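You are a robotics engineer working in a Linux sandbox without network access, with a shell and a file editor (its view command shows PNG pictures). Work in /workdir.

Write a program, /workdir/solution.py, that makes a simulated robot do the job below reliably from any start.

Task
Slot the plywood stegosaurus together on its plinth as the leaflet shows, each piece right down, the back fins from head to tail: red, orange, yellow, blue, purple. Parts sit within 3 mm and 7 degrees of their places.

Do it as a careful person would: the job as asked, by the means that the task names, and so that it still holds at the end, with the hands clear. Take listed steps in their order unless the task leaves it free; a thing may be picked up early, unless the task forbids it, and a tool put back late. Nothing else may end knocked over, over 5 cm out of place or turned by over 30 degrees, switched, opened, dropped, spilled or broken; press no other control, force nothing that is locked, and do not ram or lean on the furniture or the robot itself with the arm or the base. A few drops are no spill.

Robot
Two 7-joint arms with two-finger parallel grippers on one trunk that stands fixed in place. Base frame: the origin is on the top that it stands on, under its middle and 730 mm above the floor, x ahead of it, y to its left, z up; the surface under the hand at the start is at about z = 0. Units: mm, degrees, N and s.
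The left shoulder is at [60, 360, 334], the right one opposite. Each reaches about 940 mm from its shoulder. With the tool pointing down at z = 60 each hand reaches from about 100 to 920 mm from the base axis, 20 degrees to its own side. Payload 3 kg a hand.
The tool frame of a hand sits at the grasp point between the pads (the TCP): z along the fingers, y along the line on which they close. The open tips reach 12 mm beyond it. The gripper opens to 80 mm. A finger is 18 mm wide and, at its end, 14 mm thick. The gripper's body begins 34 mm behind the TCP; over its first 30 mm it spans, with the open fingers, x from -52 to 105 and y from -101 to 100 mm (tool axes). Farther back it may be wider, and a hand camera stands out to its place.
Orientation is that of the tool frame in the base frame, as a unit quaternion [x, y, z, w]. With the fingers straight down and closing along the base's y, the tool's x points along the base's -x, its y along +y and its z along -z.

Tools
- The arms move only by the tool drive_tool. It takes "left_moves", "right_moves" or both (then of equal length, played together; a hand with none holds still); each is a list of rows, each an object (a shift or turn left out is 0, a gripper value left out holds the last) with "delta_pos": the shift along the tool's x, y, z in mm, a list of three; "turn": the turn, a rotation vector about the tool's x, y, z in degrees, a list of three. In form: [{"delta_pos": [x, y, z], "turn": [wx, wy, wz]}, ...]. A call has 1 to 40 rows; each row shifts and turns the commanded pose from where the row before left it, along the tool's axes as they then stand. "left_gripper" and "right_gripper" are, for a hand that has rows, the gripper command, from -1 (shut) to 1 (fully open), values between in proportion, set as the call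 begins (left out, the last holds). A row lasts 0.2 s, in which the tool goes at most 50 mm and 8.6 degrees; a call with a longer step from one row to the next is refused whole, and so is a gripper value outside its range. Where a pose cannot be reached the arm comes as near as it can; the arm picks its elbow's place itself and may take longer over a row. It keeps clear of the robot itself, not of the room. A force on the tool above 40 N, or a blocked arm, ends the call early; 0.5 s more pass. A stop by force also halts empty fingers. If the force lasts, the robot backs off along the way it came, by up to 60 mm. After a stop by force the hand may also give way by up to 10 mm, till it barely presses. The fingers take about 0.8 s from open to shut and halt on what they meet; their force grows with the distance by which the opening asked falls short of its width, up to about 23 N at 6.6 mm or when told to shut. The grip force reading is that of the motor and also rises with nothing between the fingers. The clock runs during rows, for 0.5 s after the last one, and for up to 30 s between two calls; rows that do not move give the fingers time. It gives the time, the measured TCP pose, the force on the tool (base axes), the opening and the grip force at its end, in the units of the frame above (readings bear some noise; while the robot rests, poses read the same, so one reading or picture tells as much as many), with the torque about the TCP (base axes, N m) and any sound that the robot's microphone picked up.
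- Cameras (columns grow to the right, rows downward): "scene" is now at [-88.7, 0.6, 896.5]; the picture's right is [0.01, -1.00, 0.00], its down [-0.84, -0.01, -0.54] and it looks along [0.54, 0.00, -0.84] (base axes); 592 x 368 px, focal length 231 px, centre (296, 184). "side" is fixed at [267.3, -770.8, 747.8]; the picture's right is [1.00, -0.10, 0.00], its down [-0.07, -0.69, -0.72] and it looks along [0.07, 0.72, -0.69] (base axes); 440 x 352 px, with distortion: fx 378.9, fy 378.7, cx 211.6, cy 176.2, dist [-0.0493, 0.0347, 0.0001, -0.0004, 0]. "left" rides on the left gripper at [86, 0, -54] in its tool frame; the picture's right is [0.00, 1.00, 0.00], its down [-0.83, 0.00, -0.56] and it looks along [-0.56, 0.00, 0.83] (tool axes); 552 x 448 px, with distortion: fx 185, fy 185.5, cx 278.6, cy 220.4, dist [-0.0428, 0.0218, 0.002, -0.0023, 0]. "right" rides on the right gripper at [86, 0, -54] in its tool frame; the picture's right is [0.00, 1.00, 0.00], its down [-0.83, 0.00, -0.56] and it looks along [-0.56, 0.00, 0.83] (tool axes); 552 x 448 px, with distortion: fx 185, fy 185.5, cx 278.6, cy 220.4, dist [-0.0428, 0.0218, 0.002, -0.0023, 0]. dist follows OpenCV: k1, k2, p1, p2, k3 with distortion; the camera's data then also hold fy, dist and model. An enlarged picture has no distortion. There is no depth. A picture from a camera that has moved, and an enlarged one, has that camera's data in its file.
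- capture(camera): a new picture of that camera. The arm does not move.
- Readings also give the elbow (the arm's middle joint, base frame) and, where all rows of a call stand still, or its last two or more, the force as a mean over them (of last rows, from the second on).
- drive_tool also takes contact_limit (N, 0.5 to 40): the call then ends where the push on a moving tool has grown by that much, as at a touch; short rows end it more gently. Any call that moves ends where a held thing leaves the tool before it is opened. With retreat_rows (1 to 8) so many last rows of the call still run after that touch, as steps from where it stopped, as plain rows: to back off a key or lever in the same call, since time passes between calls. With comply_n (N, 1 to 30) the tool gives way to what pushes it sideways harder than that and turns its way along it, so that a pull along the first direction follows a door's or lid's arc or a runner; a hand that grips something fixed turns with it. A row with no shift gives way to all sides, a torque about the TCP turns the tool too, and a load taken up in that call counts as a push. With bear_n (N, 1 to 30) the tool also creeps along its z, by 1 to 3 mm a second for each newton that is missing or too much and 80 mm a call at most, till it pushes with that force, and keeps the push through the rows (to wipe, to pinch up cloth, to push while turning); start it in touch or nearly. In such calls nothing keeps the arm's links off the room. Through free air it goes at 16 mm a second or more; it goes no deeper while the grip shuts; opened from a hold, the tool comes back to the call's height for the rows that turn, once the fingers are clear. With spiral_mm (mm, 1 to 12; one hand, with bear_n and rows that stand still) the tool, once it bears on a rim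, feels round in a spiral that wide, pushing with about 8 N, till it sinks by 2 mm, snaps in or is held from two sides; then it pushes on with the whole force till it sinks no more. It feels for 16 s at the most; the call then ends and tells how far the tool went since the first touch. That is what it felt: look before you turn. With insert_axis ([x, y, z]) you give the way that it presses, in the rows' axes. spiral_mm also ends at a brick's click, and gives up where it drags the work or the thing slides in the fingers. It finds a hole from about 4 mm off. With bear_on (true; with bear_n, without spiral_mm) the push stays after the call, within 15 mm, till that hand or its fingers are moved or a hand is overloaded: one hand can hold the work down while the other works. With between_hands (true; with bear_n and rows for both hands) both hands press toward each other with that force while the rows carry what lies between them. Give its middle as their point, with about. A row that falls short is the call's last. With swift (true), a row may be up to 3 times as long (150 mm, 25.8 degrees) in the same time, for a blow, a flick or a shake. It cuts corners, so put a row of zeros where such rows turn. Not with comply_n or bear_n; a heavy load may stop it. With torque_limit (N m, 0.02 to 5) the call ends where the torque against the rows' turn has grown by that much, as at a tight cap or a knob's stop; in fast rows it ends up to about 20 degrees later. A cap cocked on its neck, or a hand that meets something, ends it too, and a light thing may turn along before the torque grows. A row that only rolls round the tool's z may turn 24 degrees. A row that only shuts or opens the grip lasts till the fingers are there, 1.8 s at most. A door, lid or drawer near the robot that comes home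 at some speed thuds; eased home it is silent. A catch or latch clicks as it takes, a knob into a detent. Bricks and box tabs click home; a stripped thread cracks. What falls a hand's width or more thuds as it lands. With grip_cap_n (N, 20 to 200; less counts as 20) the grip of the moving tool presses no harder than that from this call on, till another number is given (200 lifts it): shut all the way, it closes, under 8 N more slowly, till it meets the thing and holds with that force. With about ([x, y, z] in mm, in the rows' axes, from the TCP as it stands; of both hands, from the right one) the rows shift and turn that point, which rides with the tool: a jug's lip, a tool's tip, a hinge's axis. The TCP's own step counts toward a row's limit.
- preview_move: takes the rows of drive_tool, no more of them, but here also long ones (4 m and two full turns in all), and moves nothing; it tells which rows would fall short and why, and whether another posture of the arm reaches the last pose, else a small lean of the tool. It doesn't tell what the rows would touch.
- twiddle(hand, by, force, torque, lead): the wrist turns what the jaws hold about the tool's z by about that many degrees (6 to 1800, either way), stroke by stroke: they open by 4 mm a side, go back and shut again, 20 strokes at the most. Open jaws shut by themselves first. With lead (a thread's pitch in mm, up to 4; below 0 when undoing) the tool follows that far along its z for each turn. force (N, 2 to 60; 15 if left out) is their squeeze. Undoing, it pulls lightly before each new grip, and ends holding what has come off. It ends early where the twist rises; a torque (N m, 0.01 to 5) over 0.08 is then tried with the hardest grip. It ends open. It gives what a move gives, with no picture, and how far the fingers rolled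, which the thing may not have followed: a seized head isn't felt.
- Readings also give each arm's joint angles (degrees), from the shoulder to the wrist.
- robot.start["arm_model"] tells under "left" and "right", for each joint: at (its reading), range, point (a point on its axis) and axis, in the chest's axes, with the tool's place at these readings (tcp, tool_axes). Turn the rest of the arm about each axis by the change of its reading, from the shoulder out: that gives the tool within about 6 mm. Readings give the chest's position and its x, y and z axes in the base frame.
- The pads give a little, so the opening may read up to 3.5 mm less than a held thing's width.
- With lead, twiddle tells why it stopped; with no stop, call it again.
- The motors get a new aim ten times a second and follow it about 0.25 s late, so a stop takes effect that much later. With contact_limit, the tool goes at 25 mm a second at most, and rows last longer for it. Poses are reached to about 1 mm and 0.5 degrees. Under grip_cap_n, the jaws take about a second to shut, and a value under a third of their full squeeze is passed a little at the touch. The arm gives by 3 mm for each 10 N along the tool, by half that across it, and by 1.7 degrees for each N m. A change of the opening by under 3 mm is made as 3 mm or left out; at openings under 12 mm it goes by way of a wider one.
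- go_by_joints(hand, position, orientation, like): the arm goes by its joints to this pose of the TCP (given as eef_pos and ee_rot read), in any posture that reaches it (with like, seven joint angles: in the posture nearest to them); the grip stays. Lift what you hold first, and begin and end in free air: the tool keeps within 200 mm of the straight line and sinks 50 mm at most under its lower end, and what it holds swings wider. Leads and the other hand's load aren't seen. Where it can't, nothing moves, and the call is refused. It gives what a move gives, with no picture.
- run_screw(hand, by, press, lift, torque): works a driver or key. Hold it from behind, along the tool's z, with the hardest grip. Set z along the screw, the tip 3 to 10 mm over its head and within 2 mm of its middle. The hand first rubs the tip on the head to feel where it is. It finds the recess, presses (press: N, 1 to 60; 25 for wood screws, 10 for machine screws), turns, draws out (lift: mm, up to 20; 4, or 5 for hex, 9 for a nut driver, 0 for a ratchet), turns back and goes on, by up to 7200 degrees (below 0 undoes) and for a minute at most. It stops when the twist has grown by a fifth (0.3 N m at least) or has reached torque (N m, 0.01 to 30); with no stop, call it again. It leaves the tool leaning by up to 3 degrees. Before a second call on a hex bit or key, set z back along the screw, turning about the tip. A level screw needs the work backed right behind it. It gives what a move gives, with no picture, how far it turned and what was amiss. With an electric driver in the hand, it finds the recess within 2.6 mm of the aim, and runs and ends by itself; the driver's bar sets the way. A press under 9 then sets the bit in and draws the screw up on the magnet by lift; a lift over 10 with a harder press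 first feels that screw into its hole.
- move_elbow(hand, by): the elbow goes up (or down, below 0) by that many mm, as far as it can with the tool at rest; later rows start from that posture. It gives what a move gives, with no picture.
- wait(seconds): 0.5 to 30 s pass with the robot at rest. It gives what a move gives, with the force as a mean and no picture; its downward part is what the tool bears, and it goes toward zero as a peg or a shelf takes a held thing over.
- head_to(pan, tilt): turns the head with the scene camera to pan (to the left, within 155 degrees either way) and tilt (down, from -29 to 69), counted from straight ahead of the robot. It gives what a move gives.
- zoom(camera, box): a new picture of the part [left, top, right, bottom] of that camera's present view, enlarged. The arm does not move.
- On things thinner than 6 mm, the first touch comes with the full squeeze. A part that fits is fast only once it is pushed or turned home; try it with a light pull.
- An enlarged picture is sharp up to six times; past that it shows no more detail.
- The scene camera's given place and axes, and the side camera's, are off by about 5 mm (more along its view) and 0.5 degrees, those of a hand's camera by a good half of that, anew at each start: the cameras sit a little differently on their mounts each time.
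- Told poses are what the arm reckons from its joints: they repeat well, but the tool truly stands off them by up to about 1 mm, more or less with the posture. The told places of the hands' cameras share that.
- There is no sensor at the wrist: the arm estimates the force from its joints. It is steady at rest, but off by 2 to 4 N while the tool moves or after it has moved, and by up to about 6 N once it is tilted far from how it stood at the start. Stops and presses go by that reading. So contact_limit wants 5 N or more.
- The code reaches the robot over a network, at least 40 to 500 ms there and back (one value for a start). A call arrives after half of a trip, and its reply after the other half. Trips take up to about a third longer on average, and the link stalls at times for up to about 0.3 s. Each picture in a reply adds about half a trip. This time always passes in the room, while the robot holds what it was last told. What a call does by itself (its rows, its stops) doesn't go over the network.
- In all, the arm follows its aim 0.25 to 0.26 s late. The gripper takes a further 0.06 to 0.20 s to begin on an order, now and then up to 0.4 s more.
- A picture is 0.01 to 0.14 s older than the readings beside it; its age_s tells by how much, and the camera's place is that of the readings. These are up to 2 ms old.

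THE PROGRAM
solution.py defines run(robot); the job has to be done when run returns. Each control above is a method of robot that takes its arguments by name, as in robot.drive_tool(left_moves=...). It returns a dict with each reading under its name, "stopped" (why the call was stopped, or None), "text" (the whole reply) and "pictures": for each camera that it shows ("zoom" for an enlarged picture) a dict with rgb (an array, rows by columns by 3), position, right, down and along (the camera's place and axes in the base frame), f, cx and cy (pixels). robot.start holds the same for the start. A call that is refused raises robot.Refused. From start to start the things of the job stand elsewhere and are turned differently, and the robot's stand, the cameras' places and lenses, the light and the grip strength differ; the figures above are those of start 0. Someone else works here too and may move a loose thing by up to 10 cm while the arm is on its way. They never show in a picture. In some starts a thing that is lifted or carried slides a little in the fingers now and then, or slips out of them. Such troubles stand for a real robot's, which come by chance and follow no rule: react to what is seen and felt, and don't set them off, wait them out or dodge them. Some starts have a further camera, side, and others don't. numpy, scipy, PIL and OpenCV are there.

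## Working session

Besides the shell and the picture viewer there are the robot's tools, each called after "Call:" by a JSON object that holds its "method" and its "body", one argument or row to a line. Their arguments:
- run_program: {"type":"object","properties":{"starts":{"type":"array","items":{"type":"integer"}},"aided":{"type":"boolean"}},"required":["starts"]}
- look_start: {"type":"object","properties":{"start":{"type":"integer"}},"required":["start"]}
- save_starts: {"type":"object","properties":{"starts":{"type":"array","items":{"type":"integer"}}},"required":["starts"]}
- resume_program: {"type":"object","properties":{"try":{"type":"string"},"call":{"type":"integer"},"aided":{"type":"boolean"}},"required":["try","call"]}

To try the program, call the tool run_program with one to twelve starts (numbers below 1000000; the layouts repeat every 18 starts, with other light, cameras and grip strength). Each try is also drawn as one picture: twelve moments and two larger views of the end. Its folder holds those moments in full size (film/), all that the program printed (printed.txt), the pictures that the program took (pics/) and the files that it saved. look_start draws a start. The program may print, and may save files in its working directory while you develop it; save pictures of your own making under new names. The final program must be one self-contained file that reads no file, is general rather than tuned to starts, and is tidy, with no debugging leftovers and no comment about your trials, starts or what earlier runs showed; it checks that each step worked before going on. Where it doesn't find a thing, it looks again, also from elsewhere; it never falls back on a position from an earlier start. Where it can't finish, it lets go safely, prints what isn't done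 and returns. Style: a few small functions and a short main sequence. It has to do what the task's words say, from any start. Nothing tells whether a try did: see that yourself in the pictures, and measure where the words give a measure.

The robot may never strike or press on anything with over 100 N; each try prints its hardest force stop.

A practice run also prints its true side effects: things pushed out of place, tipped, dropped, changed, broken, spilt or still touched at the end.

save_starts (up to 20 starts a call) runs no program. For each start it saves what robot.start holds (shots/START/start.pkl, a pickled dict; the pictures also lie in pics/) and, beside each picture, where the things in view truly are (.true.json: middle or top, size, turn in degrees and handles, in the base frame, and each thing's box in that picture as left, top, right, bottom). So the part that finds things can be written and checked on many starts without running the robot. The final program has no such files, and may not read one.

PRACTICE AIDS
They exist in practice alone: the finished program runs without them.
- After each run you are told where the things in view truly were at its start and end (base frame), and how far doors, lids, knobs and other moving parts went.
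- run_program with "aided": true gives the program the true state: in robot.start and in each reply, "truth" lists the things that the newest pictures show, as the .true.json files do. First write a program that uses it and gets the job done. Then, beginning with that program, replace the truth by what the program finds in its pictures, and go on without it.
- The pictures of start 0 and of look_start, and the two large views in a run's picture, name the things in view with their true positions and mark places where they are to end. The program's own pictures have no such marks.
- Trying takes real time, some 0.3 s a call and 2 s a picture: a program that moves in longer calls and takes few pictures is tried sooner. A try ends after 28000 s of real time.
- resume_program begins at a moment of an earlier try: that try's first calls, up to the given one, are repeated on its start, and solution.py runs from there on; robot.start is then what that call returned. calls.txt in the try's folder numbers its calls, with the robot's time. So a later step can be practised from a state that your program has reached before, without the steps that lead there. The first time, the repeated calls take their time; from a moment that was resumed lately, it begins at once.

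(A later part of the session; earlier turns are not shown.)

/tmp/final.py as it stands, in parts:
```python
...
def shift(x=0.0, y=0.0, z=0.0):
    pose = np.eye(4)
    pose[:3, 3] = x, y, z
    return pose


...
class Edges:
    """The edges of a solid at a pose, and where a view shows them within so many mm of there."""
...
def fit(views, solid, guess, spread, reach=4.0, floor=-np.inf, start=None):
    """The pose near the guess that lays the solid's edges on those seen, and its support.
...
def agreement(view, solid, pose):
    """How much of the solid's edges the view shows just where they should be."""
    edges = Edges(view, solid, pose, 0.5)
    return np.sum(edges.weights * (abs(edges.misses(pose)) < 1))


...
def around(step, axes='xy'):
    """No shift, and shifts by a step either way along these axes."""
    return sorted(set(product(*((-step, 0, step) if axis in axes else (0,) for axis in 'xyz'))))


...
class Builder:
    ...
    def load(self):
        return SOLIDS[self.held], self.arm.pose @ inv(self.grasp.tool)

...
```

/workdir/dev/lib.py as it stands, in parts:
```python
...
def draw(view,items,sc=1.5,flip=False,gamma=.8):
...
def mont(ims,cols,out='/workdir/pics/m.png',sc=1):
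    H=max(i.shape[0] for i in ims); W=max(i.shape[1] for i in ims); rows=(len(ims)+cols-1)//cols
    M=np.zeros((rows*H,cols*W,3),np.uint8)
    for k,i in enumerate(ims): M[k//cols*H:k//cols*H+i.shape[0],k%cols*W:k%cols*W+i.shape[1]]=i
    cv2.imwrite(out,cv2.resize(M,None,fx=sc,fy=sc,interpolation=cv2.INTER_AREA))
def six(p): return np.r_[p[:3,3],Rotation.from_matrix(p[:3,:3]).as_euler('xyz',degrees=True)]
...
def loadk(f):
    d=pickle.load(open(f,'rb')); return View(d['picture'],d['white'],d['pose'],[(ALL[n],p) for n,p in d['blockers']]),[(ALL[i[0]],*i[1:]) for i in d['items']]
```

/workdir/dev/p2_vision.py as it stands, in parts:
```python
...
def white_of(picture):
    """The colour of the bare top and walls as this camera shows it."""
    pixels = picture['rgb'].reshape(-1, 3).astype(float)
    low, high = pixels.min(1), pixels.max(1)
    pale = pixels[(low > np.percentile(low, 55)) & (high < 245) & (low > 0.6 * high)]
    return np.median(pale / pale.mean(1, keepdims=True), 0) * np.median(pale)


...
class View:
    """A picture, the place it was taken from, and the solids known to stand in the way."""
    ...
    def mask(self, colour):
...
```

```bash
cd /workdir && cat dev/p2_vision.py
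```

```text
# ---------------------------------------------------------------- vision

PAINTS = {'red': (2, 11, 0.45), 'orange': (22, 8, 0.64), 'yellow': (46, 11, 0.66), 'green': (104, 42, 0.28),
          'teal': (172, 22, 0.25), 'blue': (228, 12, 0.40), 'purple': (290, 42, 0.28)}


def frame_of(picture):
    pose = shift(*picture['position'])
    pose[:3, :3] = Rotation.from_matrix([picture[k] for k in ('right', 'down', 'along')]).as_matrix().T
    return pose


def white_of(picture):
    """The colour of the bare top and walls as this camera shows it."""
    pixels = picture['rgb'].reshape(-1, 3).astype(float)
    low, high = pixels.min(1), pixels.max(1)
    pale = pixels[(low > np.percentile(low, 55)) & (high < 245) & (low > 0.6 * high)]
    return np.median(pale / pale.mean(1, keepdims=True), 0) * np.median(pale)


def lookup(image, spots):
    spots = spots.astype(np.float32)
    return cv2.remap(image, spots[..., 0], spots[..., 1], cv2.INTER_LINEAR)


class View:
    """A picture, the place it was taken from, and the solids known to stand in the way."""

    def __init__(self, picture, white, pose, blockers=()):
        self.pose, self.blockers = pose, list(blockers)
        self.focal, self.centre = picture['f'], np.array([picture['cx'], picture['cy']]) - 0.5
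        self.image = cv2.GaussianBlur((picture['rgb'] / white).astype(np.float32), (0, 0), 0.7)
        self.size = np.array(self.image.shape[1::-1])
        self.hsv = cv2.cvtColor(cv2.GaussianBlur(self.image, (0, 0), 0.6), cv2.COLOR_RGB2HSV)
        self.masks = {}

    def project(self, points):
        local = put(inv(self.pose), points)
        return local[..., :2] / np.maximum(local[..., 2:], 1) * self.focal + self.centre

    def mask(self, colour):
        if colour not in self.masks:
            hue, saturation, value = cv2.split(self.hsv)
            if colour == 'slate':
                red, _, blue = cv2.split(cv2.blur(self.image, (3, 3)))
                hit = (saturation * value < 0.15) & ((value < 0.45) | (value < 0.75) & (blue > 1.05 * red))
            else:
                middle, width, least = PAINTS[colour]
                off_hue = abs((hue - middle + 180) % 360 - 180)
                hit = (off_hue < width) & (saturation > least) & (saturation * value > 0.04)
            self.masks[colour] = hit.astype(np.float32)
        return self.masks[colour]

    def without(self, solid):
        """The same view for measuring a solid that was taken as standing in the way."""
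        view = copy(self)
        view.blockers = [blocker for blocker in self.blockers if blocker[0] is not solid]
        return view

    def account_for(self, things):
        """Takes known things as standing in the way, and their colour as explained."""
        self.blockers += things
        for solid, pose in self.blockers:
            if solid is LEG and (put(inv(self.pose) @ pose, solid.corners)[..., 2] > 20).all():
                border = int(4 * self.focal / norm(self.pose[:3, 3] - pose[:3, 3])) + 2
                for rim in self.project(put(pose, solid.corners)).astype(np.int32):
                    cv2.fillPoly(self.mask(solid.colour), [rim], 0.3)
                    cv2.polylines(self.mask(solid.colour), [rim], True, 0.3, border)

    def shows(self, points, blockers=()):
        spots = self.project(points)
        shown = ((spots > 4) & (spots < self.size - 5)).all(1)
        for solid, pose in (*self.blockers, *blockers):
            back = inv(pose)
            shown[shown] = ~solid.hides(put(back, points[shown]), put(back, self.pose[:3, 3]))
        return shown


class Edges:
    """The edges of a solid at a pose, and where a view shows them within so many mm of there."""

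    def __init__(self, view, solid, pose, reach, floor=-np.inf):
        eye = put(inv(pose), view.pose[:3, 3])
        points, along, first, second = solid.samples.transpose(1, 0, 2)
        facing = [np.sum((eye - points) * normal, 1) > 0 for normal in (first, second)]
        outer = facing[0] != facing[1]
        keep = (outer | (facing[0] & (np.sum(first * second, 1) < 0.96))) & (put(pose, points)[:, 2] > floor)
        outside = put(pose, points + 0.1 * (first + second))
        keep[keep] = view.shows(outside[keep], [(solid, pose)])
        behind = eye + 4 * (points + 0.4 * (first + second) - eye)[keep]
        self.view, self.points, self.outer = view, points[keep], outer[keep] & ~solid.hides(behind, eye)
        self.scale = view.focal / norm(eye - self.points, axis=1)
        self.spots = view.project(put(pose, self.points))
        tangents = view.project(put(pose, self.points + 0.1 * along[keep])) - self.spots
        self.lengths = (norm(tangents, axis=1) / 0.1 / self.scale).clip(0, 1)
        self.normals = tangents[:, ::-1] * (1, -1) / (norm(tangents, axis=1)[:, None] + 1e-9)
        self.normals *= np.sign(np.sum((view.project(outside[keep]) - self.spots) * self.normals, 1))[:, None]
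        self.weights = np.zeros(0)
        if keep.any():
            self.reach = float(np.clip(reach * np.median(self.scale), 1.5, 45))
            self._seek(view.mask(solid.colour))

    def _seek(self, mask):
        steps = np.arange(-np.ceil(self.reach) - 3, np.ceil(self.reach) + 3.1, 0.5)
        lines = self.spots[:, None] + steps[:, None] * self.normals[:, None]
        aside = self.normals[:, None, ::-1] * (1, -1)
        profile = sum(lookup(self.view.image, lines + k * aside) for k in (-1.5, 0, 1.5)) / 3
        paint = lookup(mask, lines)
        slope = norm(profile[:, 6:-4] - profile[:, 4:-6], axis=2)
        before, top, after = slope[:, :-2], slope[:, 1:-1], slope[:, 2:]
        inner, outer = paint[:, 1:-11], paint[:, 11:-1]
        peaks = top * (top >= after) * (top > before) * inner
        likely = np.where(self.outer[:, None], 1 - 0.85 * outer, outer) * np.exp(-(steps[6:-6] / self.reach) ** 2)
        best = np.arange(len(top)), (np.sqrt(peaks) * likely).argmax(1)
        bend = np.minimum(before - 2 * top + after, -1e-6)[best]
        found = steps[6:-6][best[1]] + (0.25 * (before - after)[best] / bend).clip(-0.5, 0.5)
        self.credit = 1 - 0.5 * outer[best]
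        self.spots = self.spots + found[:, None] * self.normals
        self.weights = ((peaks * (likely > 0.01))[best] / 0.08 - 0.15).clip(0, 1) * self.lengths

    def misses(self, pose):
        return np.sum((self.view.project(put(pose, self.points)) - self.spots) * self.normals, 1)

    def support(self, pose):
        """The share of the outline that the picture bears out, in the direction where that is least."""
        close = (abs(self.misses(pose)) < 0.8 + 0.25 * self.scale) & (self.weights > 0.1 * self.lengths)
        angles = np.radians(np.arange(0, 180, 10))
        shares = (self.normals @ [np.cos(angles), np.sin(angles)]) ** 2 * (self.lengths * self.outer)[:, None]
        return ((close * self.credit @ shares + 2) / (shares.sum(0) + 2)).min() * min(1, close.sum() / 30)


def nudge(step):
    return shift(*step[:3]) @ turn(*step[3:])


def fit(views, solid, guess, spread, reach=4.0, floor=-np.inf, start=None):
    """The pose near the guess that lays the solid's edges on those seen, and its support.

    The spread tells how far the guess may be off: in mm along, and degrees about, the solid's axes.
    """
    pose, spread = guess if start is None else start, np.array(spread, float)
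    for reach in np.maximum(reach * np.array([1, 0.7, 0.45, 0.25, 0.12, 0]), 0.5):
        seen = [edges for edges in (Edges(v, solid, pose, reach, floor) for v in views) if edges.weights.sum() > 5]
        if not seen:
            return guess, 0.0
        for _ in range(3):
            normal, pull = np.diag(spread ** -2), np.concatenate(offset(guess, pose)) / spread ** 2
            for edges in seen:
                miss = edges.misses(pose)
                slope = np.array([edges.misses(pose @ nudge(step)) - miss for step in 0.01 * np.eye(6)]) / 0.01
                noise = 0.25 * edges.reach
                weights = edges.weights / (1 + (miss / noise) ** 2) / (2 * noise ** 2)
                normal, pull = normal + slope * weights @ slope.T, pull + slope @ (weights * miss)
            pose = pose @ nudge(-np.linalg.solve(normal, pull))
    return pose, max(edges.support(pose) for edges in seen)


def agreement(view, solid, pose):
    """How much of the solid's edges the view shows just where they should be."""
    edges = Edges(view, solid, pose, 0.5)
    return np.sum(edges.weights * (abs(edges.misses(pose)) < 1))


def best_of(fits, views, solid):
    return max(fits, key=lambda result: sum(agreement(view, solid, result[0]) for view in views))


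def around(step, axes='xy'):
    """No shift, and shifts by a step either way along these axes."""
    return sorted(set(product(*((-step, 0, step) if axis in axes else (0,) for axis in 'xyz'))))


def settle(views, solid, guess, spread, reach, steps, floor=-np.inf):
    """The fit that the views bear out best, of those begun at these steps from the guess."""
    fits = [fit(views, solid, guess, spread, reach, floor, guess @ shift(*step)) for step in steps]
    return best_of(fits, views, solid)


def cover(view, solid, poses, floor):
    """For each pose, the solid's area in the picture that has its colour, less the rest of that area."""
    points, faces = solid.patches.transpose(1, 0, 2).astype(np.float32)
    local = (inv(view.pose) @ poses).astype(np.float32)
    spots = points @ local[:, :3, :3].transpose(0, 2, 1) + local[:, None, :3, 3]
    depth = np.maximum(spots[..., 2], 20)
    area = -np.einsum('mkj,mkj->mk', faces @ local[:, :3, :3].transpose(0, 2, 1), spots) / depth ** 3
    area *= (area > 0) & (poses[:, 2, :3] @ points.T + poses[:, 2, 3:] > floor)
    others = sum(view.mask(colour) for colour in PAINTS if colour != solid.colour)
    worth = 2 * view.mask(solid.colour) - 1 + 0.6 * others
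    return np.sum(area * lookup(worth, spots[..., :2] / depth[..., None] * view.focal + view.centre), 1)


def band(view, solid, poses, _floor):
    """The same for a solid seen edge-on: how well its width, row by row, is that of the coloured band."""
    rows = np.arange(3, view.size[1] - 3, 5)
    local = inv(poses) @ view.pose
    across = (inv(view.pose) @ poses[0])[:3, 1]
    down = (rows - view.centre[1]) / view.focal
    rays = np.c_[-(across[1] * down + across[2]) / across[0], down, np.ones(len(rows))]
    columns = (rays[:, :1] + np.linspace(-0.16, 0.16, 321)) * view.focal + view.centre[0]
    seen = lookup(view.mask(solid.colour), np.stack([columns, rows[:, None] + 0 * columns], 2)).sum(1) / 1000
    flat = (rays @ local[:, :3, :3].transpose(0, 2, 1))[:, :, None, ::2].astype(np.float32)
    to_corner = (solid.outline - local[:, None, None, 0:3:2, 3]).astype(np.float32)
    scale = cross2(flat, solid.sides.astype(np.float32)) + 1e-9
    depth, on_side = cross2(to_corner, solid.sides) / scale, cross2(to_corner, flat) / scale
    width = 2 * solid.half / np.where((on_side >= 0) & (on_side < 1) & (depth > 0), depth, np.inf).min(2)
    shown = (width > 0) | (seen > 0)
    return np.sum(shown / (1 + abs(width - seen) / 0.01), 1) / np.maximum(shown.sum(1), 1)


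def search(view, solid, poses, spread, floor=-np.inf, rate=cover):
    """Fits the solid from the most promising of many poses; gives (pose, support), the best first."""
    if not len(poses):
        return []
    scores = np.concatenate([rate(view, solid, part, floor) for part in np.array_split(poses, len(poses) // 500 + 1)])
    marks = solid.radius * np.array([(0.7, 0, 0.7, 1 / solid.radius), (-0.7, 0, 0.7, 1 / solid.radius)])
    ends, found = poses @ marks.T, []
    while len(found) < 6 and scores.max() > 0:
        best = scores.argmax()
        found.append(fit([view], solid, poses[best], spread, max(4, solid.radius / 15), floor))
        scores[norm(ends - ends[best], axis=1).max(1) < 0.12 * solid.radius] = 0
    return sorted(found, key=lambda result: -result[1])


def placings(view, solid, stance, low, high, turns):
    """Poses of the solid in a stance all over a patch of the top, wherever its colour is near."""
    step = max(3, solid.radius / 20)
    x, y = np.meshgrid(np.arange(low[0], high[0], step), np.arange(low[1], high[1], step))
    core = put(stance, solid.middle)
    places = np.stack([x, y, np.full(x.shape, core[2])], 2)
    size = int(12 * view.focal / norm(view.pose[:3, 3] - places.mean((0, 1)))) | 1
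    places = places[lookup(cv2.blur(view.mask(solid.colour), (size, size)), view.project(places)) > 0.2]
    poses = np.array([turn(z=yaw) @ shift(*-core) @ stance for yaw in turns]) + np.zeros((len(places), 1, 4, 4))
    poses[:, :, :3, 3] += places[:, None]
    return poses.reshape(-1, 4, 4)


def stains(view, solid, spot, leaflet_y):
    """Places near a spot of the top where the view shows much of the solid's colour, the likeliest first.

    Places far off and to the left of leaflet_y are left out: the leaflet shows the same colours.
    """
    reach = np.arange(-420, 421, 3)
    places = np.stack([*np.meshgrid(spot[0] + reach, spot[1] + reach), np.full((len(reach),) * 2, 20)], 2)
    size = int(solid.radius / 3) | 1
    share = cv2.blur((lookup(view.mask(solid.colour), view.project(places)) > 0.5).astype(np.float32), (size, size))
    share *= np.exp(-(norm(places[..., :2] - spot[:2], axis=2) / 450) ** 2)
    share *= (places[..., 0] > -110) & (places[..., 0] < np.where(places[..., 1] > leaflet_y, 560, 740))
    found = []
    while len(found) < 2 and share.max() > 0.05:
        found.append((share.max(), places.reshape(-1, 3)[share.argmax()]))
        share[norm(places - found[-1][1], axis=2) < solid.radius + 40] = 0
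    return found


def scatter(views, solid, spot, rng):
    """Turns and middles of the solid at random, wherever the views agree on its colour near the spot."""
    reach = solid.radius + 70
    cloud = rng.uniform((-reach, -reach, 0), (reach, reach, 210), (400, 500, 3)) + (*spot[:2], 0)
    votes = sum(lookup(view.mask(solid.colour), view.project(cloud)) for view in views)
    cloud = cloud[votes >= np.sort(votes, None)[-60] - 0.2]
    turns = Rotation.concatenate([Rotation.random(2500, random_state=rng), Rotation.from_euler(
        'xz', np.c_[rng.choice((-90, 90), 1500), rng.uniform(0, 360, 1500)], degrees=True)])
    places = rng.choice(cloud, len(turns))
    return turns, places + turns.apply(solid.middle - rng.choice(solid.patches[:, 0], len(turns)))


def rated(views, solid, turns, middles):
    """The poses with these turns and middles, lifted out of the top, and how well each covers the solid's colour."""
    poses = np.tile(np.eye(4), (len(turns), 1, 1))
    poses[:, :3, :3], poses[:, :3, 3] = turns.as_matrix(), middles - turns.apply(solid.middle)
    poses[:, 2, 3] = np.maximum(poses[:, 2, 3], -(poses[:, 2, :3] @ solid.corners.reshape(-1, 3).T).min(1))
    return poses, sum(cover(view, solid, poses, -np.inf) for view in views)


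def tumble(views, solid, spot, seat):
    """The pose at which the views show a solid that lies or leans any way near the spot, or is in its seat."""
    rng, tilt = np.random.default_rng(0), 40 / max(solid.radius, 40)
    turns, middles = scatter(views, solid, spot, rng)
    best = np.argsort(-rated(views, solid, turns, middles)[1])[:60]
    for count, scale in zip((60, 50, 40, 30, 24, 18, 14, 12, 10, 10), np.geomspace(0.25, 0.025, 10)):
        parents = np.repeat(best[:count], 40)
        noise = scale * rng.normal(size=(len(parents), 6)) * (np.arange(len(parents)) % 40 > 0)[:, None]
        turns = turns[parents] * Rotation.from_rotvec(noise[:, :3] * (1, tilt, tilt))
        middles = middles[parents] + 25 * noise[:, 3:]
        poses, scores = rated(views, solid, turns, middles)
        best = scores.reshape(count, 40).argmax(1) + 40 * np.arange(count)
        best = best[np.argsort(-scores[best])]
    flips = [poses[best[0]] @ shift(*solid.middle) @ turn(*axis) @ shift(*-solid.middle) for axis in 180 * np.eye(3)]
    pose, _ = best_of([fit(views, solid, pose, (6,) * 6, 4) for pose in (*poses[best[:5]], *flips, seat)], views, solid)
    return fit(views, solid, pose, (6,) * 6, 2)


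class Camera:
    """Takes enlarged pictures of chosen places, from the head or from a hand."""

    def __init__(self, robot, name, arm=None):
        self.robot, self.name, self.arm = robot, name, arm
        self.lens = robot.start['pictures'][name]
        self.white = white_of(self.lens)
        self.told = self.mount = inv(self.carrier()) @ frame_of(self.lens)

    def carrier(self):
        return self.arm.pose if self.arm else np.eye(4)

    def look(self, points=None, blockers=()):
        """A view of the points, or of everything."""
        size = np.array(self.lens['rgb'].shape[1::-1])
        low, high = 0 * size, size
        if self.arm:
            self.arm.note(self.robot.wait(seconds=0.5))
        if points is not None:
            local = put(inv(self.carrier() @ self.mount), np.reshape(points, (-1, 3)))
            spots = local[:, :2] / np.maximum(local[:, 2:], 10) * self.lens['f'] + (self.lens['cx'], self.lens['cy'])
            low, high = (spots.min(0) - 10).clip(0, size - 60), (spots.max(0) + 10).clip(60, size)
        picture = self.robot.zoom(camera=self.name, box=[int(v) for v in (*low, *high)])['pictures']['zoom']
        if self.arm:
            self.arm.pose[:3, :3] = (frame_of(picture) @ inv(self.told))[:3, :3]
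            fingers = [(FINGER, self.arm.pose @ turn(z=a) @ shift(self.arm.gap / 2)) for a in (90, -90)]
            blockers = [*blockers, *fingers, (PALM, self.arm.pose)]
        else:
            self.mount = frame_of(picture)
        return View(picture, self.white, self.carrier() @ self.mount, blockers)

    def calibrate(self):
        """Finds how the camera truly sits on the hand from how it shows the open pads against the bare wall."""
        views, rest = [], self.arm.aim
        for lean in (45, 30):
            self.arm.slide(rest @ turn(y=-lean))
            views.append(self.look(box_round(self.arm.pose, PADS, 8)))
            views[-1].pose, views[-1].blockers = self.mount, []
        self.arm.slide(rest)
        pads, support = settle(views, PADS, np.eye(4), (4, 4, 4, 0.3, 0.05, 0.3), 4, around(5, 'xyz'))
        log('  pads', support)  #D
        if support > 0.7:
            self.mount = inv(pads) @ self.mount
```

```bash
cd /workdir && sed -n 160,186p runs/039_start48/log.txt | cut -c1-200; ls runs/039_start48/*.jpg | head -30; ls runs/039_start48/*.pkl | wc -l; cat dev/p0_debug.py
```

```text
  seat [289.44 -49.69   0.64  -0.14  -0.07 -89.71] 0.96
  down -0.09 [ 1.  -3.5  2.1]
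  seated blue 1.0
  sits blue [ 0.31  0.07 -0.26  0.   -0.08  0.12]
option purple 6 [(2.0, 'r', 9), (3.0, 'r', 9), (28.0, 'r', 9), (30.2, 'r', 9)]
travel right [ 240.78 -383.53  279.05] cost 0.29 [ 15. -24. -22. 153.  -4. 104.   9.]
  chose right [ 219.2  -381.53   11.8    -1.45   -0.45   -8.32] [ 22.   0.  45. 180. -55. 180.] 9 [ 0.  0. 45.]
  measure [ 224.89 -380.81   12.29   -0.4    -0.06   -8.07] 0.36 [5.53 1.53 0.48 1.05 0.39 0.25]
      (k2)
TROUBLE purple it is not where it was seen [ 240.4 -383.8  279.1] 80.0
travel right [ 343.2  -311.53  246.88] cost 2.56 [ 30. -13. -23. 145.   1.  87.   9.]
      (k3)
      (k4)
  hints [(0.52, array([ 219., -382.])), (0.51, array([ 219., -379.]))]
travel right [ 343.2  -311.53  246.88] cost 9.6 [ 92. -73. -77. 141. -37. 108.  58.]
  TUMBLE [ 192.07 -376.45   47.65  172.16  -72.39    0.42] [ 218.23 -380.03   39.35] 0.35
      (k5)
      (k6)
      (k7)
      (k8)
travel right [ 343.2  -308.53  246.88] cost 9.16 [ 93. -73. -77. 141. -36. 107.  58.]
  TUMBLE [ 193.98 -377.14   43.89 -172.17   81.21 -178.89] [ 221.15 -380.39   39.7 ] 0.37
      (k9)
      (k10)
      (k11)
      (k12)
travel right [ 330. -620.  340.] cost 0.0 [-44. -31.  -0. 148.  -0.  63. -44.]
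runs/039_start48/k001.jpg
runs/039_start48/k002.jpg
runs/039_start48/k003.jpg
runs/039_start48/k004.jpg
runs/039_start48/k005.jpg
runs/039_start48/k006.jpg
runs/039_start48/k007.jpg
runs/039_start48/k008.jpg
runs/039_start48/k009.jpg
runs/039_start48/k010.jpg
runs/039_start48/k011.jpg
runs/039_start48/k012.jpg
runs/039_start48/k013.jpg
runs/039_start48/k014.jpg
runs/039_start48/k015.jpg
runs/039_start48/k016.jpg
runs/039_start48/k017.jpg
runs/039_start48/k018.jpg
runs/039_start48/k019.jpg
runs/039_start48/k020.jpg
runs/039_start48/k021.jpg
runs/039_start48/k022.jpg
runs/039_start48/k023.jpg
runs/039_start48/k024.jpg
runs/039_start48/k025.jpg
runs/039_start48/k026.jpg
runs/039_start48/k027.jpg
runs/039_start48/k028.jpg
runs/039_start48/k029.jpg
runs/039_start48/k030.jpg
170

# DEBUG
import time,pickle,warnings
warnings.simplefilter('ignore')
_RAW=False
_ALL={**SOLIDS,'plinth':PLINTH,'finger':FINGER,'palm':PALM,'tip':TIP,**{f'hand{i}':h for i,h in enumerate(HAND)},**{f'rack{i}':h for i,h in enumerate(RACKS.values())}}
def _name(s): return next(k for k,v in _ALL.items() if v is s)
_init=View.__init__
def _i(self,picture,white,*a):
    self.picture={k:v for k,v in picture.items()}; self.white=white; _init(self,picture,white,*a)
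View.__init__=_i
np.set_printoptions(suppress=True, linewidth=200, precision=2)
_LOG = open('log.txt', 'w'); _N = [0]
def log(*a):
    print(*[round(float(x), 2) if isinstance(x, (float, np.floating)) else x for x in a], file=_LOG, flush=True)
def six(p): return np.r_[p[:3,3],Rotation.from_matrix(p[:3,:3]).as_euler('xyz',degrees=True)]
def keep(view,items,raw=False):
    sc=1
    im=np.clip(170*np.clip(view.image,0,9)**.8,0,255).astype(np.uint8)[:448,:,::-1].copy()
    for it in items:
        solid,pose=it[:2]; e=Edges(view,solid,pose,.5,*it[2:])
        if not len(e.weights): continue
        for q,w,m,k in zip(view.project(put(pose,e.points)),e.weights/(e.lengths+1e-9),e.misses(pose),e.scale):
            cv2.circle(im,(int(q[0]+.5),int(q[1]+.5)),1,(255,255,255) if w>.1 and abs(m)<.8+.25*k else (255,0,255),-1)
    _N[0]+=1
    if _RAW or raw: pickle.dump(dict(picture=view.picture,white=view.white,pose=view.pose,blockers=[(_name(s),p) for s,p in view.blockers],items=[(_name(i[0]),*i[1:]) for i in items]),open(f'k{_N[0]:03d}.pkl','wb'))
    cv2.imwrite(f'k{_N[0]:03d}.jpg',im[::-1,::-1]); print(f'      (k{_N[0]})',file=_LOG,flush=True)
```

View /workdir/runs/039_start48/k002.jpg

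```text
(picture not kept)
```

View /workdir/runs/039_start48/k005.jpg

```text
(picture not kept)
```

```bash
cd /workdir && ls runs/039_start48/pics | head -80 | tr '\n' ' '; ls runs/039_start48/pics | wc -l; ls dev
```

```text
000_left.json 000_left.png 000_right.json 000_right.png 000_scene.json 000_scene.png 000_side.json 000_side.png 002_zoom.json 002_zoom.png 017_zoom.json 017_zoom.png 020_zoom.json 020_zoom.png 032_zoom.json 032_zoom.png 035_zoom.json 035_zoom.png 038_zoom.json 038_zoom.png 039_zoom.json 039_zoom.png 040_zoom.json 040_zoom.png 051_zoom.json 051_zoom.png 060_zoom.json 060_zoom.png 069_zoom.json 069_zoom.png 077_zoom.json 077_zoom.png 086_zoom.json 086_zoom.png 090_zoom.json 090_zoom.png 1003_zoom.json 1003_zoom.png 1004_zoom.json 1004_zoom.png 1005_zoom.json 1005_zoom.png 1014_zoom.json 1014_zoom.png 1017_zoom.json 1017_zoom.png 1025_zoom.json 1025_zoom.png 1028_zoom.json 1028_zoom.png 1031_zoom.json 1031_zoom.png 1034_zoom.json 1034_zoom.png 1042_zoom.json 1042_zoom.png 1045_zoom.json 1045_zoom.png 1048_zoom.json 1048_zoom.png 1051_zoom.json 1051_zoom.png 105_zoom.json 105_zoom.png 1061_zoom.json 1061_zoom.png 1064_zoom.json 1064_zoom.png 1072_zoom.json 1072_zoom.png 1075_zoom.json 1075_zoom.png 1078_zoom.json 1078_zoom.png 1081_zoom.json 1081_zoom.png 1089_zoom.json 1089_zoom.png 1092_zoom.json 1092_zoom.png 658
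base.py
build.sh
ed.py
geo.py
inj.sh
kin.py
layouts.py
lib.py
mont.py
mounts.pkl
old_p1_geometry.py
old_p2_vision.py
old_p3_arm.py
old_p4_work.py
p0_debug.py
p1_geometry.py
p2_v4.py
p2_vision.py
p3_arm.py
p3_v3.py
p3_v4.py
p3_v7.py
p4_exp.py
p4_v1.py
p4_v2.py
p4_v3.py
p4_v4.py
p4_v5.py
p4_v6.py
p4_v7.py
p4_work.py
p5_inject.py
p6_probe.py
pm.py
rect.py
solution_023.py
strip.py
sum.sh
t_b3.py
t_body.py
t_boxes.py
t_bundle.py
t_bundle2.py
t_cal.py
t_cal2.py
t_case.py
t_choose.py
t_clear.py
t_col.py
t_drag.py
t_drop.py
t_far.py
t_fing.py
t_hand.py
t_hold.py
t_hold2.py
t_hold3.py
t_hold4.py
t_k.py
t_late.py
t_look.py
t_mask.py
t_mouth.py
t_opt.py
t_pad.py
t_pinch.py
t_plan.py
t_rack.py
t_shove.py
t_survey.py
t_told.py
t_why.py
t_x.py
v6.py
```

```bash
cd /workdir && cat dev/lib.py | head -40; cat dev/t_k.py | head -40; cat > /tmp/t48.py <<'E'
import sys,pickle,numpy as np,cv2
import os; os.chdir('/tmp')
exec(open('/workdir/dev/p1_geometry.py').read()); exec(open('/workdir/dev/p2_vision.py').read())
np.set_printoptions(suppress=True,precision=2,linewidth=200)
ims=[]
for k in (2,5,6):
    d=pickle.load(open(f'/workdir/runs/039_start48/k{k:03d}.pkl','rb'))
    v=View(d['picture'],d['white'],d['pose'])
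    print(k,d['white'],white_of(d['picture']))
    m=v.mask('purple'); b=v.mask('blue')
    im=d['picture']['rgb'].copy()[:448,:552]
    o=im.copy(); o[m[:448,:552]>0]=(255,0,255); o[b[:448,:552]>0]=(0,0,255)
    ims.append(np.concatenate([im,o],0))
    if k==2:
        for y in range(115,345,10): print(y,v.hsv[y,552-272])
cv2.imwrite('/tmp/m48.png',np.concatenate(ims,1)[...,::-1])
E
python /tmp/t48.py
```

```text
import sys,time,pickle,os
for _f in ('p1_geometry','p2_vision','p3_arm'): exec(open(f'/workdir/dev/{_f}.py').read())
def log(*a): pass
np.set_printoptions(suppress=True,linewidth=190,precision=2)
def draw(view,items,sc=1.5,flip=False,gamma=.8):
    im=np.clip(170*np.clip(view.image,0,9)**gamma,0,255).astype(np.uint8)[:448,:,::-1]
    im=cv2.resize(im,None,fx=sc,fy=sc,interpolation=cv2.INTER_CUBIC)
    for it in items:
        solid,pose=it[:2]; e=Edges(view,solid,pose,.5,*it[2:])
        if not len(e.weights): continue
        for q,w,m,k in zip(view.project(put(pose,e.points)),e.weights/(e.lengths+1e-9),e.misses(pose),e.scale):
            c=(255,255,255) if w>.1 and abs(m)<.8+.25*k else (255,0,255)
            cv2.circle(im,(int((q[0]+.5)*sc),int((q[1]+.5)*sc)),1,c,-1)
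    return im[::-1,::-1].copy() if flip else im
def mont(ims,cols,out='/workdir/pics/m.png',sc=1):
    H=max(i.shape[0] for i in ims); W=max(i.shape[1] for i in ims); rows=(len(ims)+cols-1)//cols
    M=np.zeros((rows*H,cols*W,3),np.uint8)
    for k,i in enumerate(ims): M[k//cols*H:k//cols*H+i.shape[0],k%cols*W:k%cols*W+i.shape[1]]=i
    cv2.imwrite(out,cv2.resize(M,None,fx=sc,fy=sc,interpolation=cv2.INTER_AREA))
def six(p): return np.r_[p[:3,3],Rotation.from_matrix(p[:3,:3]).as_euler('xyz',degrees=True)]
ALL={**SOLIDS,'plinth':PLINTH,'finger':FINGER,'palm':PALM,'tip':TIP,**{f'hand{i}':h for i,h in enumerate(HAND)},**{f'rack{i}':h for i,h in enumerate(RACKS.values())}}
def loadk(f):
    d=pickle.load(open(f,'rb')); return View(d['picture'],d['white'],d['pose'],[(ALL[n],p) for n,p in d['blockers']]),[(ALL[i[0]],*i[1:]) for i in d['items']]
exec(open('dev/lib.py').read())
ims=[]
for k in (1,2,4,6):
    v,it=loadk(f'runs/009_start0/k{k:03d}.pkl'); S,p=it[0]
    e=Edges(v,S,p,.7); m=e.misses(p); cross=abs(e.points[:,1])<4.4
    print(k,'scale',v.focal)
    for key in sorted({(round(x,1),round(z,1)) for x,y,z in e.points[cross]}):
        g=cross&(abs(e.points[:,0]-key[0])<.1)&(abs(e.points[:,2]-key[1])<.1); print('   ',key,'miss',m[g].mean().round(2),'w',e.weights[g].mean().round(2),e.outer[g][0],e.normals[g][0].round())
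    print('    rims',[ (z,m[~cross&(abs(e.points[:,2]-z)<8)].mean().round(2)) for z in (8,24,40,56,72,88)])
    ims.append(draw(v,[],3,True)[:,620:1040]);ims.append(draw(v,it,3,True)[:,620:1040])
mont(ims[:4],4,sc=.9)
2 [164.27 167.2  166.7 ] [125.7  123.22 116.93]
115 [21.33  0.37  0.6 ]
125 [270.2    0.46   0.67]
135 [270.67   0.48   0.57]
145 [272.11   0.48   0.56]
155 [271.94   0.49   0.55]
165 [272.15   0.49   0.56]
175 [271.72   0.49   0.54]
185 [271.15   0.5    0.51]
195 [271.06   0.5    0.5 ]
205 [271.6    0.49   0.47]
215 [273.1    0.51   0.37]
225 [270.21   0.54   0.22]
235 [269.32   0.48   0.52]
245 [268.16   0.51   0.63]
255 [268.27   0.52   0.64]
265 [269.49   0.54   0.66]
275 [269.08   0.53   0.68]
285 [268.64   0.5    0.7 ]
295 [269.13   0.48   0.72]
305 [269.67   0.48   0.71]
315 [272.08   0.45   0.59]
325 [272.1    0.45   0.59]
335 [271.9    0.45   0.58]
5 [164.27 167.2  166.7 ] [171.26 174.07 170.74]
6 [164.27 167.2  166.7 ] [153.   154.61 151.38]
```

View /tmp/m48.png

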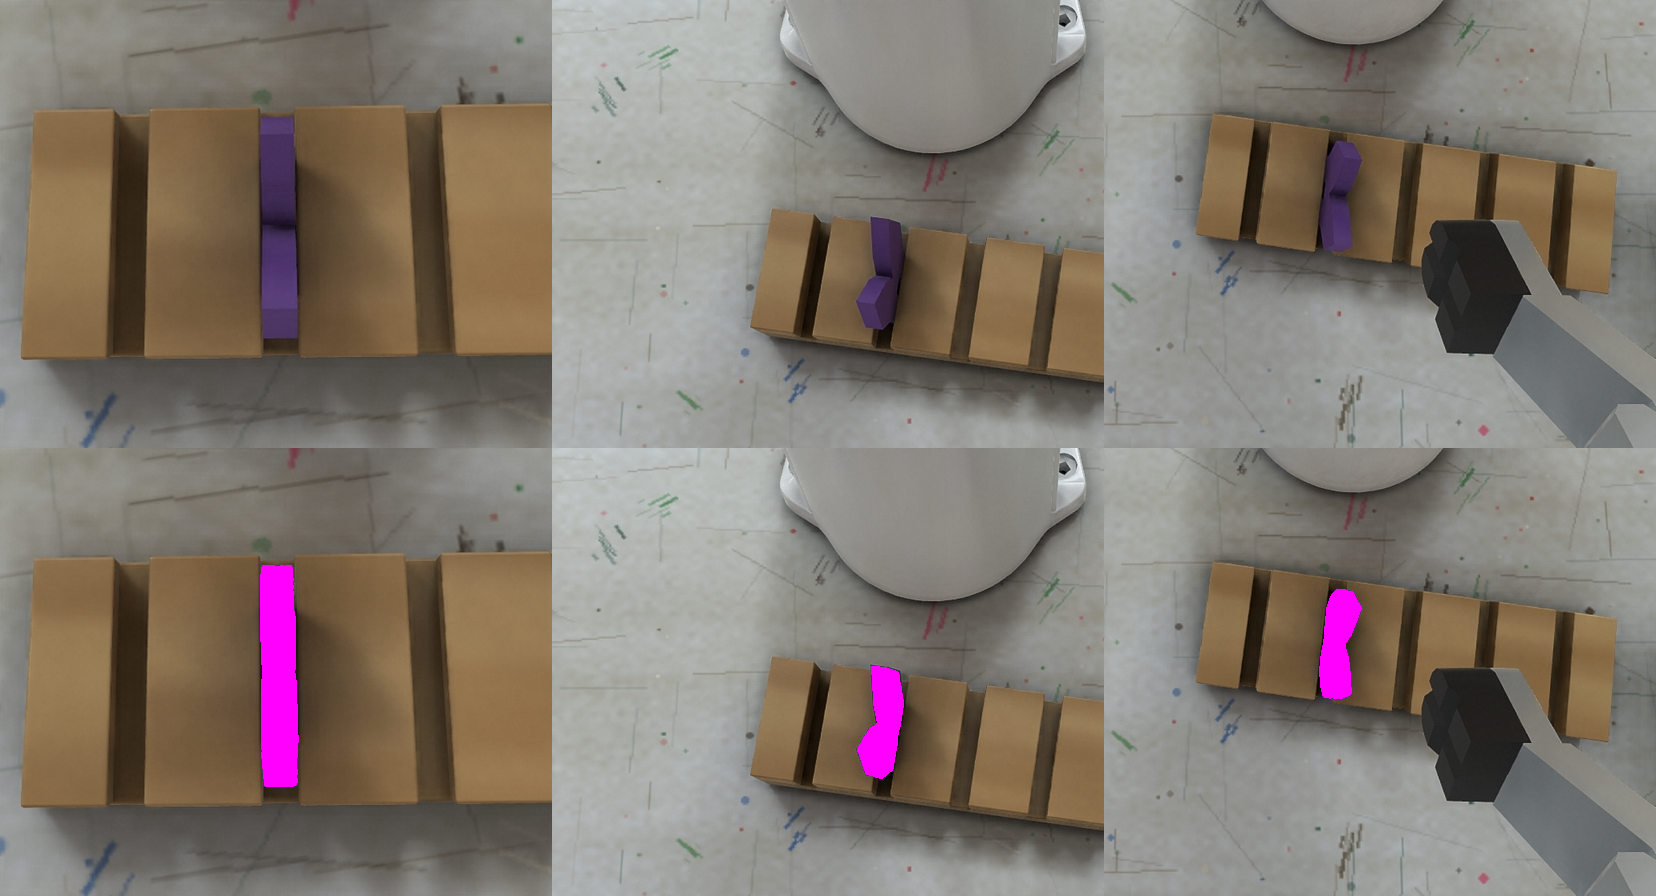

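```bash
cd /workdir && cat dev/p1_geometry.py
```

```text
"""Slots the plywood stegosaurus together: legs, body, then the fins from head to tail.

Every piece is a flat outline 9 mm thick. Its pose is found by laying that outline over
the pictures, in the rack, in the fingers and on the model. Poses are 4 x 4 matrices.
"""
from contextlib import suppress
from copy import copy
from functools import cache
from itertools import islice, product
from typing import NamedTuple

import cv2
import numpy as np
from scipy.spatial import cKDTree
from scipy.spatial.transform import Rotation


class Trouble(Exception):
    """A step did not work out."""


class Lost(Exception):
    """Trying again will not help."""


# ---------------------------------------------------------------- poses

def shift(x=0.0, y=0.0, z=0.0):
    pose = np.eye(4)
    pose[:3, 3] = x, y, z
    return pose


def turn(x=0.0, y=0.0, z=0.0):
    """The turn by a rotation vector in degrees."""
    pose = np.eye(4)
    pose[:3, :3] = Rotation.from_rotvec([x, y, z], degrees=True).as_matrix()
    return pose


inv = np.linalg.inv
norm = np.linalg.norm


def put(pose, points):
    return np.asarray(points) @ pose[:3, :3].T + pose[:3, 3]


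def offset(a, b):
    """The shift and the rotation vector that lead from pose a to pose b, in a's axes."""
    step = inv(a) @ b
    return step[:3, 3], Rotation.from_matrix(step[:3, :3]).as_rotvec(degrees=True)


def near(a, b, mm, degrees):
    moved, turned = offset(a, b)
    return norm(moved) < mm and norm(turned) < degrees


def yaw_of(pose):
    return np.degrees(np.arctan2(pose[1, 0], pose[0, 0]))


def raised(pose, mm):
    return shift(z=mm) @ pose


def line(a, b, count=None):
    """Poses from a to b, which differ in place only."""
    step = (b - a)[:3, 3]
    return [shift(*(t * step)) @ a for t in np.linspace(0, 1, count or int(norm(step) / 7) + 2)]


# ---------------------------------------------------------------- shapes

class Solid:
    """A counter-clockwise outline in x and z, drawn out to y = -half and y = half."""

    def __init__(self, outline, half=4.5, colour=None, spacing=1.5, grooves=()):
        self.outline = np.array(outline, float)
        self.half, self.colour = half, colour
        self.sides = np.roll(self.outline, -1, 0) - self.outline
        x, z = self.outline.T
        self.corners = np.array([np.c_[x, np.full(len(x), y), z] for y in (-half, half)])
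        self.normals = np.c_[self.sides[:, 1], 0 * x, -self.sides[:, 0]] / norm(self.sides, axis=1)[:, None]
        self.height = z.max()
        self.middle = np.array([0, 0, self.height / 2])
        self.radius = norm(self.corners - self.middle, axis=2).max()
        self.samples = np.concatenate([sample_edge(*edge, spacing) for edge in self._edges(grooves)])
        self.patches = np.array(list(self._patches()))
        self.origin = self.outline.min(0) - 30
        free = np.ones((2 * (np.ptp(self.outline, axis=0)[::-1] + 60)).astype(int), np.uint8)
        cv2.fillPoly(free, [np.round(2 * (self.outline - self.origin)).astype(np.int32)], 0)
        self.field = np.subtract(*(cv2.distanceTransform(side, cv2.DIST_L2, 5) for side in (free, 1 - free))) / 2

    def _edges(self, grooves):
        """Each edge as its two ends and the normals of the two faces that meet in it."""
        for i, normal in enumerate(self.normals):
            for rim, y in zip(self.corners, (-1, 1)):
                yield rim[i], rim[(i + 1) % len(rim)], normal, (0, y, 0)
            yield *self.corners[:, i], normal, self.normals[i - 1]
        for rim in np.array(grooves, float):
            for a, b in zip(rim, np.roll(rim, -1, 0)):
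                yield a, b, (0, 0, 1), np.cross((0, 0, 1), b - a) / norm(b - a)

    def _patches(self):
        """Bits of the surface, each as a point and its normal times its area."""
        contour = self.outline.astype(np.float32)
        cell = np.sqrt(cv2.contourArea(contour) / 50)
        low, high = self.outline.min(0) + cell / 2, self.outline.max(0)
        for x in np.arange(low[0], high[0], cell):
            for z in np.arange(low[1], high[1], cell):
                if cv2.pointPolygonTest(contour, (x, z), False) > 0:
                    yield from (((x, s * self.half, z), (0, s * cell ** 2, 0)) for s in (-1, 1))
        across = max(2, round(2 * self.half / cell))
        for (x, z), side, normal in zip(self.outline, self.sides, self.normals):
            count = round(norm(side) / cell)
            for t in (np.arange(count) + 0.5) / max(count, 1):
                for y in self.half * ((2 * np.arange(across) + 1) / across - 1):
                    yield (x + t * side[0], y, z + t * side[1]), normal * norm(side) * 2 * self.half / count / across

    @cache
    def skin(self, spacing):
        """Points all over its surface."""
        rim = [start + t * side for start, side in zip(self.outline, self.sides)
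               for t in np.linspace(0, 1, int(norm(side) / spacing) + 1, endpoint=False)]
        face = np.argwhere(self.field[::2 * spacing, ::2 * spacing] < -1)[:, ::-1] * spacing + self.origin
        levels = np.linspace(-self.half, self.half, int(2 * self.half / spacing) + 2)
        return np.array([(x, y, z) for x, z in rim for y in levels]
                        + [(x, y, z) for x, z in face for y in levels[[0, -1]]])

    def distance(self, points):
        """How far points in its own frame lie outside it, up to some 30 mm."""
        cells = (2 * (points[..., ::2] - self.origin) + 0.5).clip(0, np.array(self.field.shape[::-1]) - 1).astype(int)
        flat, across = self.field[cells[..., 1], cells[..., 0]], abs(points[..., 1]) - self.half
        return np.where((flat > 0) & (across > 0), np.hypot(flat, across), np.maximum(flat, across))

    def hides(self, points, eye):
        """Which of the points it hides from the eye, both in its own frame."""
        ray = eye - points
        rise = np.where(abs(ray[:, 1:2]) < 1e-9, 1e-9, ray[:, 1:2])
        span = np.sort(([-self.half, self.half] - points[:, 1:2]) / rise, axis=1).clip(0, 1)
        flat = ray[:, None, ::2]
        to_corner = self.outline - points[:, None, ::2]
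        scale = cross2(flat, self.sides) + 1e-12
        on_ray, on_side = cross2(to_corner, self.sides) / scale, cross2(to_corner, flat) / scale
        crossed = (on_side >= 0) & (on_side < 1) & (on_ray > span[:, :1])
        entered = (crossed & (on_ray < span[:, 1:])).any(1) | (crossed.sum(1) % 2 == 1)
        return entered & (span[:, 1] > span[:, 0])


def sample_edge(a, b, first, second, spacing):
    length = norm(b - a)
    count = max(2, round(length / spacing))
    along = (np.arange(count) + 0.75) / (count + 0.5)
    return [(a + t * (b - a), (b - a) / length, first, second) for t in along]


def cross2(a, b):
    return a[..., 0] * b[..., 1] - a[..., 1] * b[..., 0]


def mirrored(half):
    return half + [(-x, z) for x, z in half[::-1] if x]


def notch(x, bottom, mouth):
    """A 9.7 mm slot with an eased mouth, cut down from above or up from below."""
    s = np.sign(mouth - bottom)
    wall = [(6.85, mouth), (4.85, mouth - 3 * s), (4.85, bottom)]
    return [(x + s * u, z) for u, z in mirrored(wall)]


def fin(colour, scale):
    lobe = [(scale * x, 14 + scale * z) for x, z in ((38.1, 22.4), (28, 53.7), (7.7, 33.4), (0, 17.9))]
    return Solid(notch(0, 14, 0) + mirrored([(19, 0), (20, 14)] + lobe), colour=colour)


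FIN_SCALES = {'red': 0.7, 'orange': 0.86, 'yellow': 1.0, 'blue': 0.93, 'purple': 0.77}
BACK_SLOTS = [(-84, 49, 65), (-42, 68, 84), (0, 74, 90), (42, 68, 84), (84, 49, 65)]
BACK = [notch(*slot) for slot in BACK_SLOTS]
LEG = Solid(mirrored([(8, 50), (17, 38), (17, 0), (38.5, 0), (40, 1.5), (40, 50), (34, 80), (22, 99),
                      (6.85, 99), (4.85, 96), (4.85, 79)]), colour='teal')
BODY = Solid([(-165, 17), (-158, 9), (-105, 13), (-75, 0), *notch(-50, 20, 0), *notch(50, 20, 0), (75, 0),
              (105, 14), (140, 25), (170, 44), (135, 41), (108, 51), *BACK[4], (63, 77), *BACK[3], (21, 89),
              *BACK[2], (-21, 89), *BACK[1], (-63, 77), *BACK[0], (-108, 51), (-128, 37), (-160, 28)],
             colour='green', spacing=2)
PLINTH = Solid([(-120, 0), (120, 0), (120, 30), (-120, 30)], half=65, colour='slate', spacing=2.5,
               grooves=[[(x - 4.87, -40.5, 30), (x + 4.87, -40.5, 30), (x + 4.87, 40.5, 30), (x - 4.87, 40.5, 30)]
                        for x in (-50, 50)])
PADS = Solid([(-9, -5.9), (9, -5.9), (9, 8.95), (-9, 8.95)], half=49.5, colour='slate', spacing=0.4)
PADS.samples = np.array([(p, along, *normals) for p, along, *normals in PADS.samples
                         if (42 < abs(p[1]) < 47.5 and p[0] * p[2] > 0) or (abs(along[2]) and -4.5 < p[2] < 7)])
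FINGER = Solid([(0.3, -7), (8, -36), (30, -36), (30, -22), (16, -4), (16, 13), (0.3, 13)], half=10, spacing=50)
PALM = Solid([(-19, -100), (19, -100), (19, -33), (-19, -33)], half=102, spacing=50)

SOLIDS = {'front legs': LEG, 'hind legs': LEG, 'body': BODY, **{c: fin(c, k) for c, k in FIN_SCALES.items()}}
LEG_FLOOR = 16
BODY_FLOOR = LEG_FLOOR + 79 - 20
SEATS = {'front legs': shift(-50, 0, LEG_FLOOR) @ turn(z=90), 'hind legs': shift(50, 0, LEG_FLOOR) @ turn(z=90),
         'body': shift(z=BODY_FLOOR),
         **{c: shift(x, 0, BODY_FLOOR + z - 14) @ turn(z=90) for c, (x, z, _) in zip(FIN_SCALES, BACK_SLOTS)}}
RACK_FLOOR, RACK_TOP = 12, 24

RACKS = {solid: Solid(mirrored([(x, 0), (x, RACK_TOP)]), half=30, spacing=50)
         for solid, x in zip(SOLIDS.values(), (50, 50, 80, 35, 35, 35, 35, 35))}

TIP = Solid([(0, -6), (9, -9), (14, -20), (14, -34), (26.5, -34), (26.5, -21), (14, -4), (14, 9.5), (0, 9.5)], half=9.3)
HAND = [Solid(mirrored([(31, -100), (31, -60), (19, -55), (19, -34)]), half=102, spacing=50),
        Solid([(-54, -80), (105, -80), (105, -38), (-54, -40)], half=19, spacing=50),
        Solid(mirrored([(46, -190), (46, -100)]), half=46, spacing=50)]


def box_round(pose, solid, margin):
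    return put(pose, solid.corners).reshape(-1, 1, 3) + margin * np.array(list(product((-1, 1), repeat=3)))


def hand_parts(tool, gap):
    return [(TIP, tool @ turn(z=a) @ shift(gap / 2)) for a in (90, -90)] + [(part, tool) for part in HAND]


@cache
def hand_skin(gap):
    return np.concatenate([put(pose, part.skin(5 if part is TIP else 9)) for part, pose in hand_parts(np.eye(4), gap)])


def clearance(points, poses, things, top=0.0):
    """For each of the poses, how far the points that ride with it stay off the things and the top, up to 25 mm."""
    poses, points = np.reshape(poses, (-1, 4, 4)), points.astype(np.float32)
    least = np.minimum((poses[:, 2, :3] @ points.T + poses[:, 2, 3:]).min(1) - top, 25)
    span = norm(points, axis=1).max()
    for solid, place in things:
        local = (inv(place) @ poses).astype(np.float32)
        close = np.flatnonzero((norm(local[:, :3, 3] - solid.middle, axis=1) < span + solid.radius + 25) & (least > -9))
        for part in np.array_split(close, len(close) // 200 + 1):
            moved = points @ local[part, :3, :3].transpose(0, 2, 1) + local[part, None, :3, 3]
            least[part] = np.minimum(least[part], solid.distance(moved).min(1))
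    return least
```

```bash
cd /workdir && cat > /tmp/t48.py <<'E'
exec(open('dev/lib.py').read())
v,it=loadk('runs/039_start48/k002.pkl'); S,p=it[0]
g=shift(219.2,-381.53,11.8); g[:3,:3]=Rotation.from_euler('xyz',[-1.45,-.45,-8.32],degrees=True).as_matrix()
ims=[]
for st in around(6):
    q,s=fit([v],S,g,(4,4,1,1,1,1.5),5,-np.inf,g@shift(*st))
    e=Edges(v,S,q,.5)
    print(st,six(q),round(s,2),agreement(v,S,q).round(1),len(e.weights),e.lengths.sum().round(1))
    ims.append(draw(v,[(S,q)],2,True)[150:720,440:660])
mont(ims,9)
E
python /tmp/t48.py; grep -h "measure" runs/036_start*/log.txt runs/03[789]*/log.txt | awk '{for(i=1;i<=NF;i++) if($i ~ /\]$/){print $(i+1); break}}' | sort -n | head -30 | tr '\n' ' '; grep -h "measure" runs/036_start*/log.txt | wc -l; grep -n "best_of\|settle(" dev/p[234]_{vision,arm,work}.py 2>/dev/null
```

```text
(-6, -6, 0) [ 219.2  -381.53   11.8    -1.45   -0.45   -8.32] 0.0 15.0 242 147.6
(-6, 0, 0) [ 212.84 -379.37   11.97   -0.7    -0.38   -8.07] 0.36 66.8 206 124.7
(-6, 6, 0) [ 212.86 -379.2    11.97   -0.48   -0.37   -7.96] 0.36 68.4 206 124.7
(0, -6, 0) [ 219.82 -380.86   11.8    -1.35    0.16   -7.95] 0.94 76.1 242 147.8
(0, 0, 0) [ 219.82 -380.89   11.8    -1.39    0.16   -7.95] 0.94 75.1 242 147.8
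(0, 6, 0) [ 219.82 -380.86   11.8    -1.35    0.16   -7.95] 0.94 76.1 242 147.8
(6, -6, 0) [ 219.2  -381.53   11.8    -1.45   -0.45   -8.32] 0.0 15.0 242 147.6
(6, 0, 0) [ 224.87 -380.82   12.3    -0.42   -0.01   -8.07] 0.36 78.7 206 126.8
(6, 6, 0) [ 224.89 -380.81   12.28   -0.41   -0.07   -8.07] 0.36 78.5 206 126.8
0.0 0.0 0.0 0.0 0.0 0.0 0.0 0.0 0.0 0.0 0.0 0.36 0.65 0.65 0.72 0.72 0.83 0.85 0.86 0.86 0.86 0.88 0.88 0.88 0.88 0.89 0.89 0.9 0.91 0.91 214
dev/p2_vision.py:165:def best_of(fits, views, solid):
dev/p2_vision.py:174:def settle(views, solid, guess, spread, reach, steps, floor=-np.inf):
dev/p2_vision.py:177:    return best_of(fits, views, solid)
dev/p2_vision.py:290:    pose, _ = best_of([fit(views, solid, pose, (6,) * 6, 4) for pose in (*poses[best[:5]], *flips, seat)], views, solid)
dev/p2_vision.py:333:        pads, support = settle(views, PADS, np.eye(4), (4, 4, 4, 0.3, 0.05, 0.3), 4, around(5, 'xyz'))
dev/p4_work.py:361:            pose, support = best_of([fit([view], solid, guess, spread, 12, 2) for guess in guesses], [view], solid)
dev/p4_work.py:409:        pose, support = settle([view.without(solid) for view in views], solid, self.plinth @ place,
dev/p4_work.py:489:        seen, support = settle([view], SOLIDS[name], pose, (reach, reach, 1, 1, 1, 1.5), reach + 1, around(1.5 * reach))
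dev/p4_work.py:611:            kept = settle([view], solid, self.load()[1], (2, 0.5, 2, 0.5, 0.15, 0.5), 2, around(1.5, 'xz'))
dev/p4_work.py:612:            others = [settle([view], solid, pose, IN_HAND, 2, around(1.5, 'xz'))
dev/p4_work.py:617:        pose, support = best_of([kept, *others], [view], solid)
```

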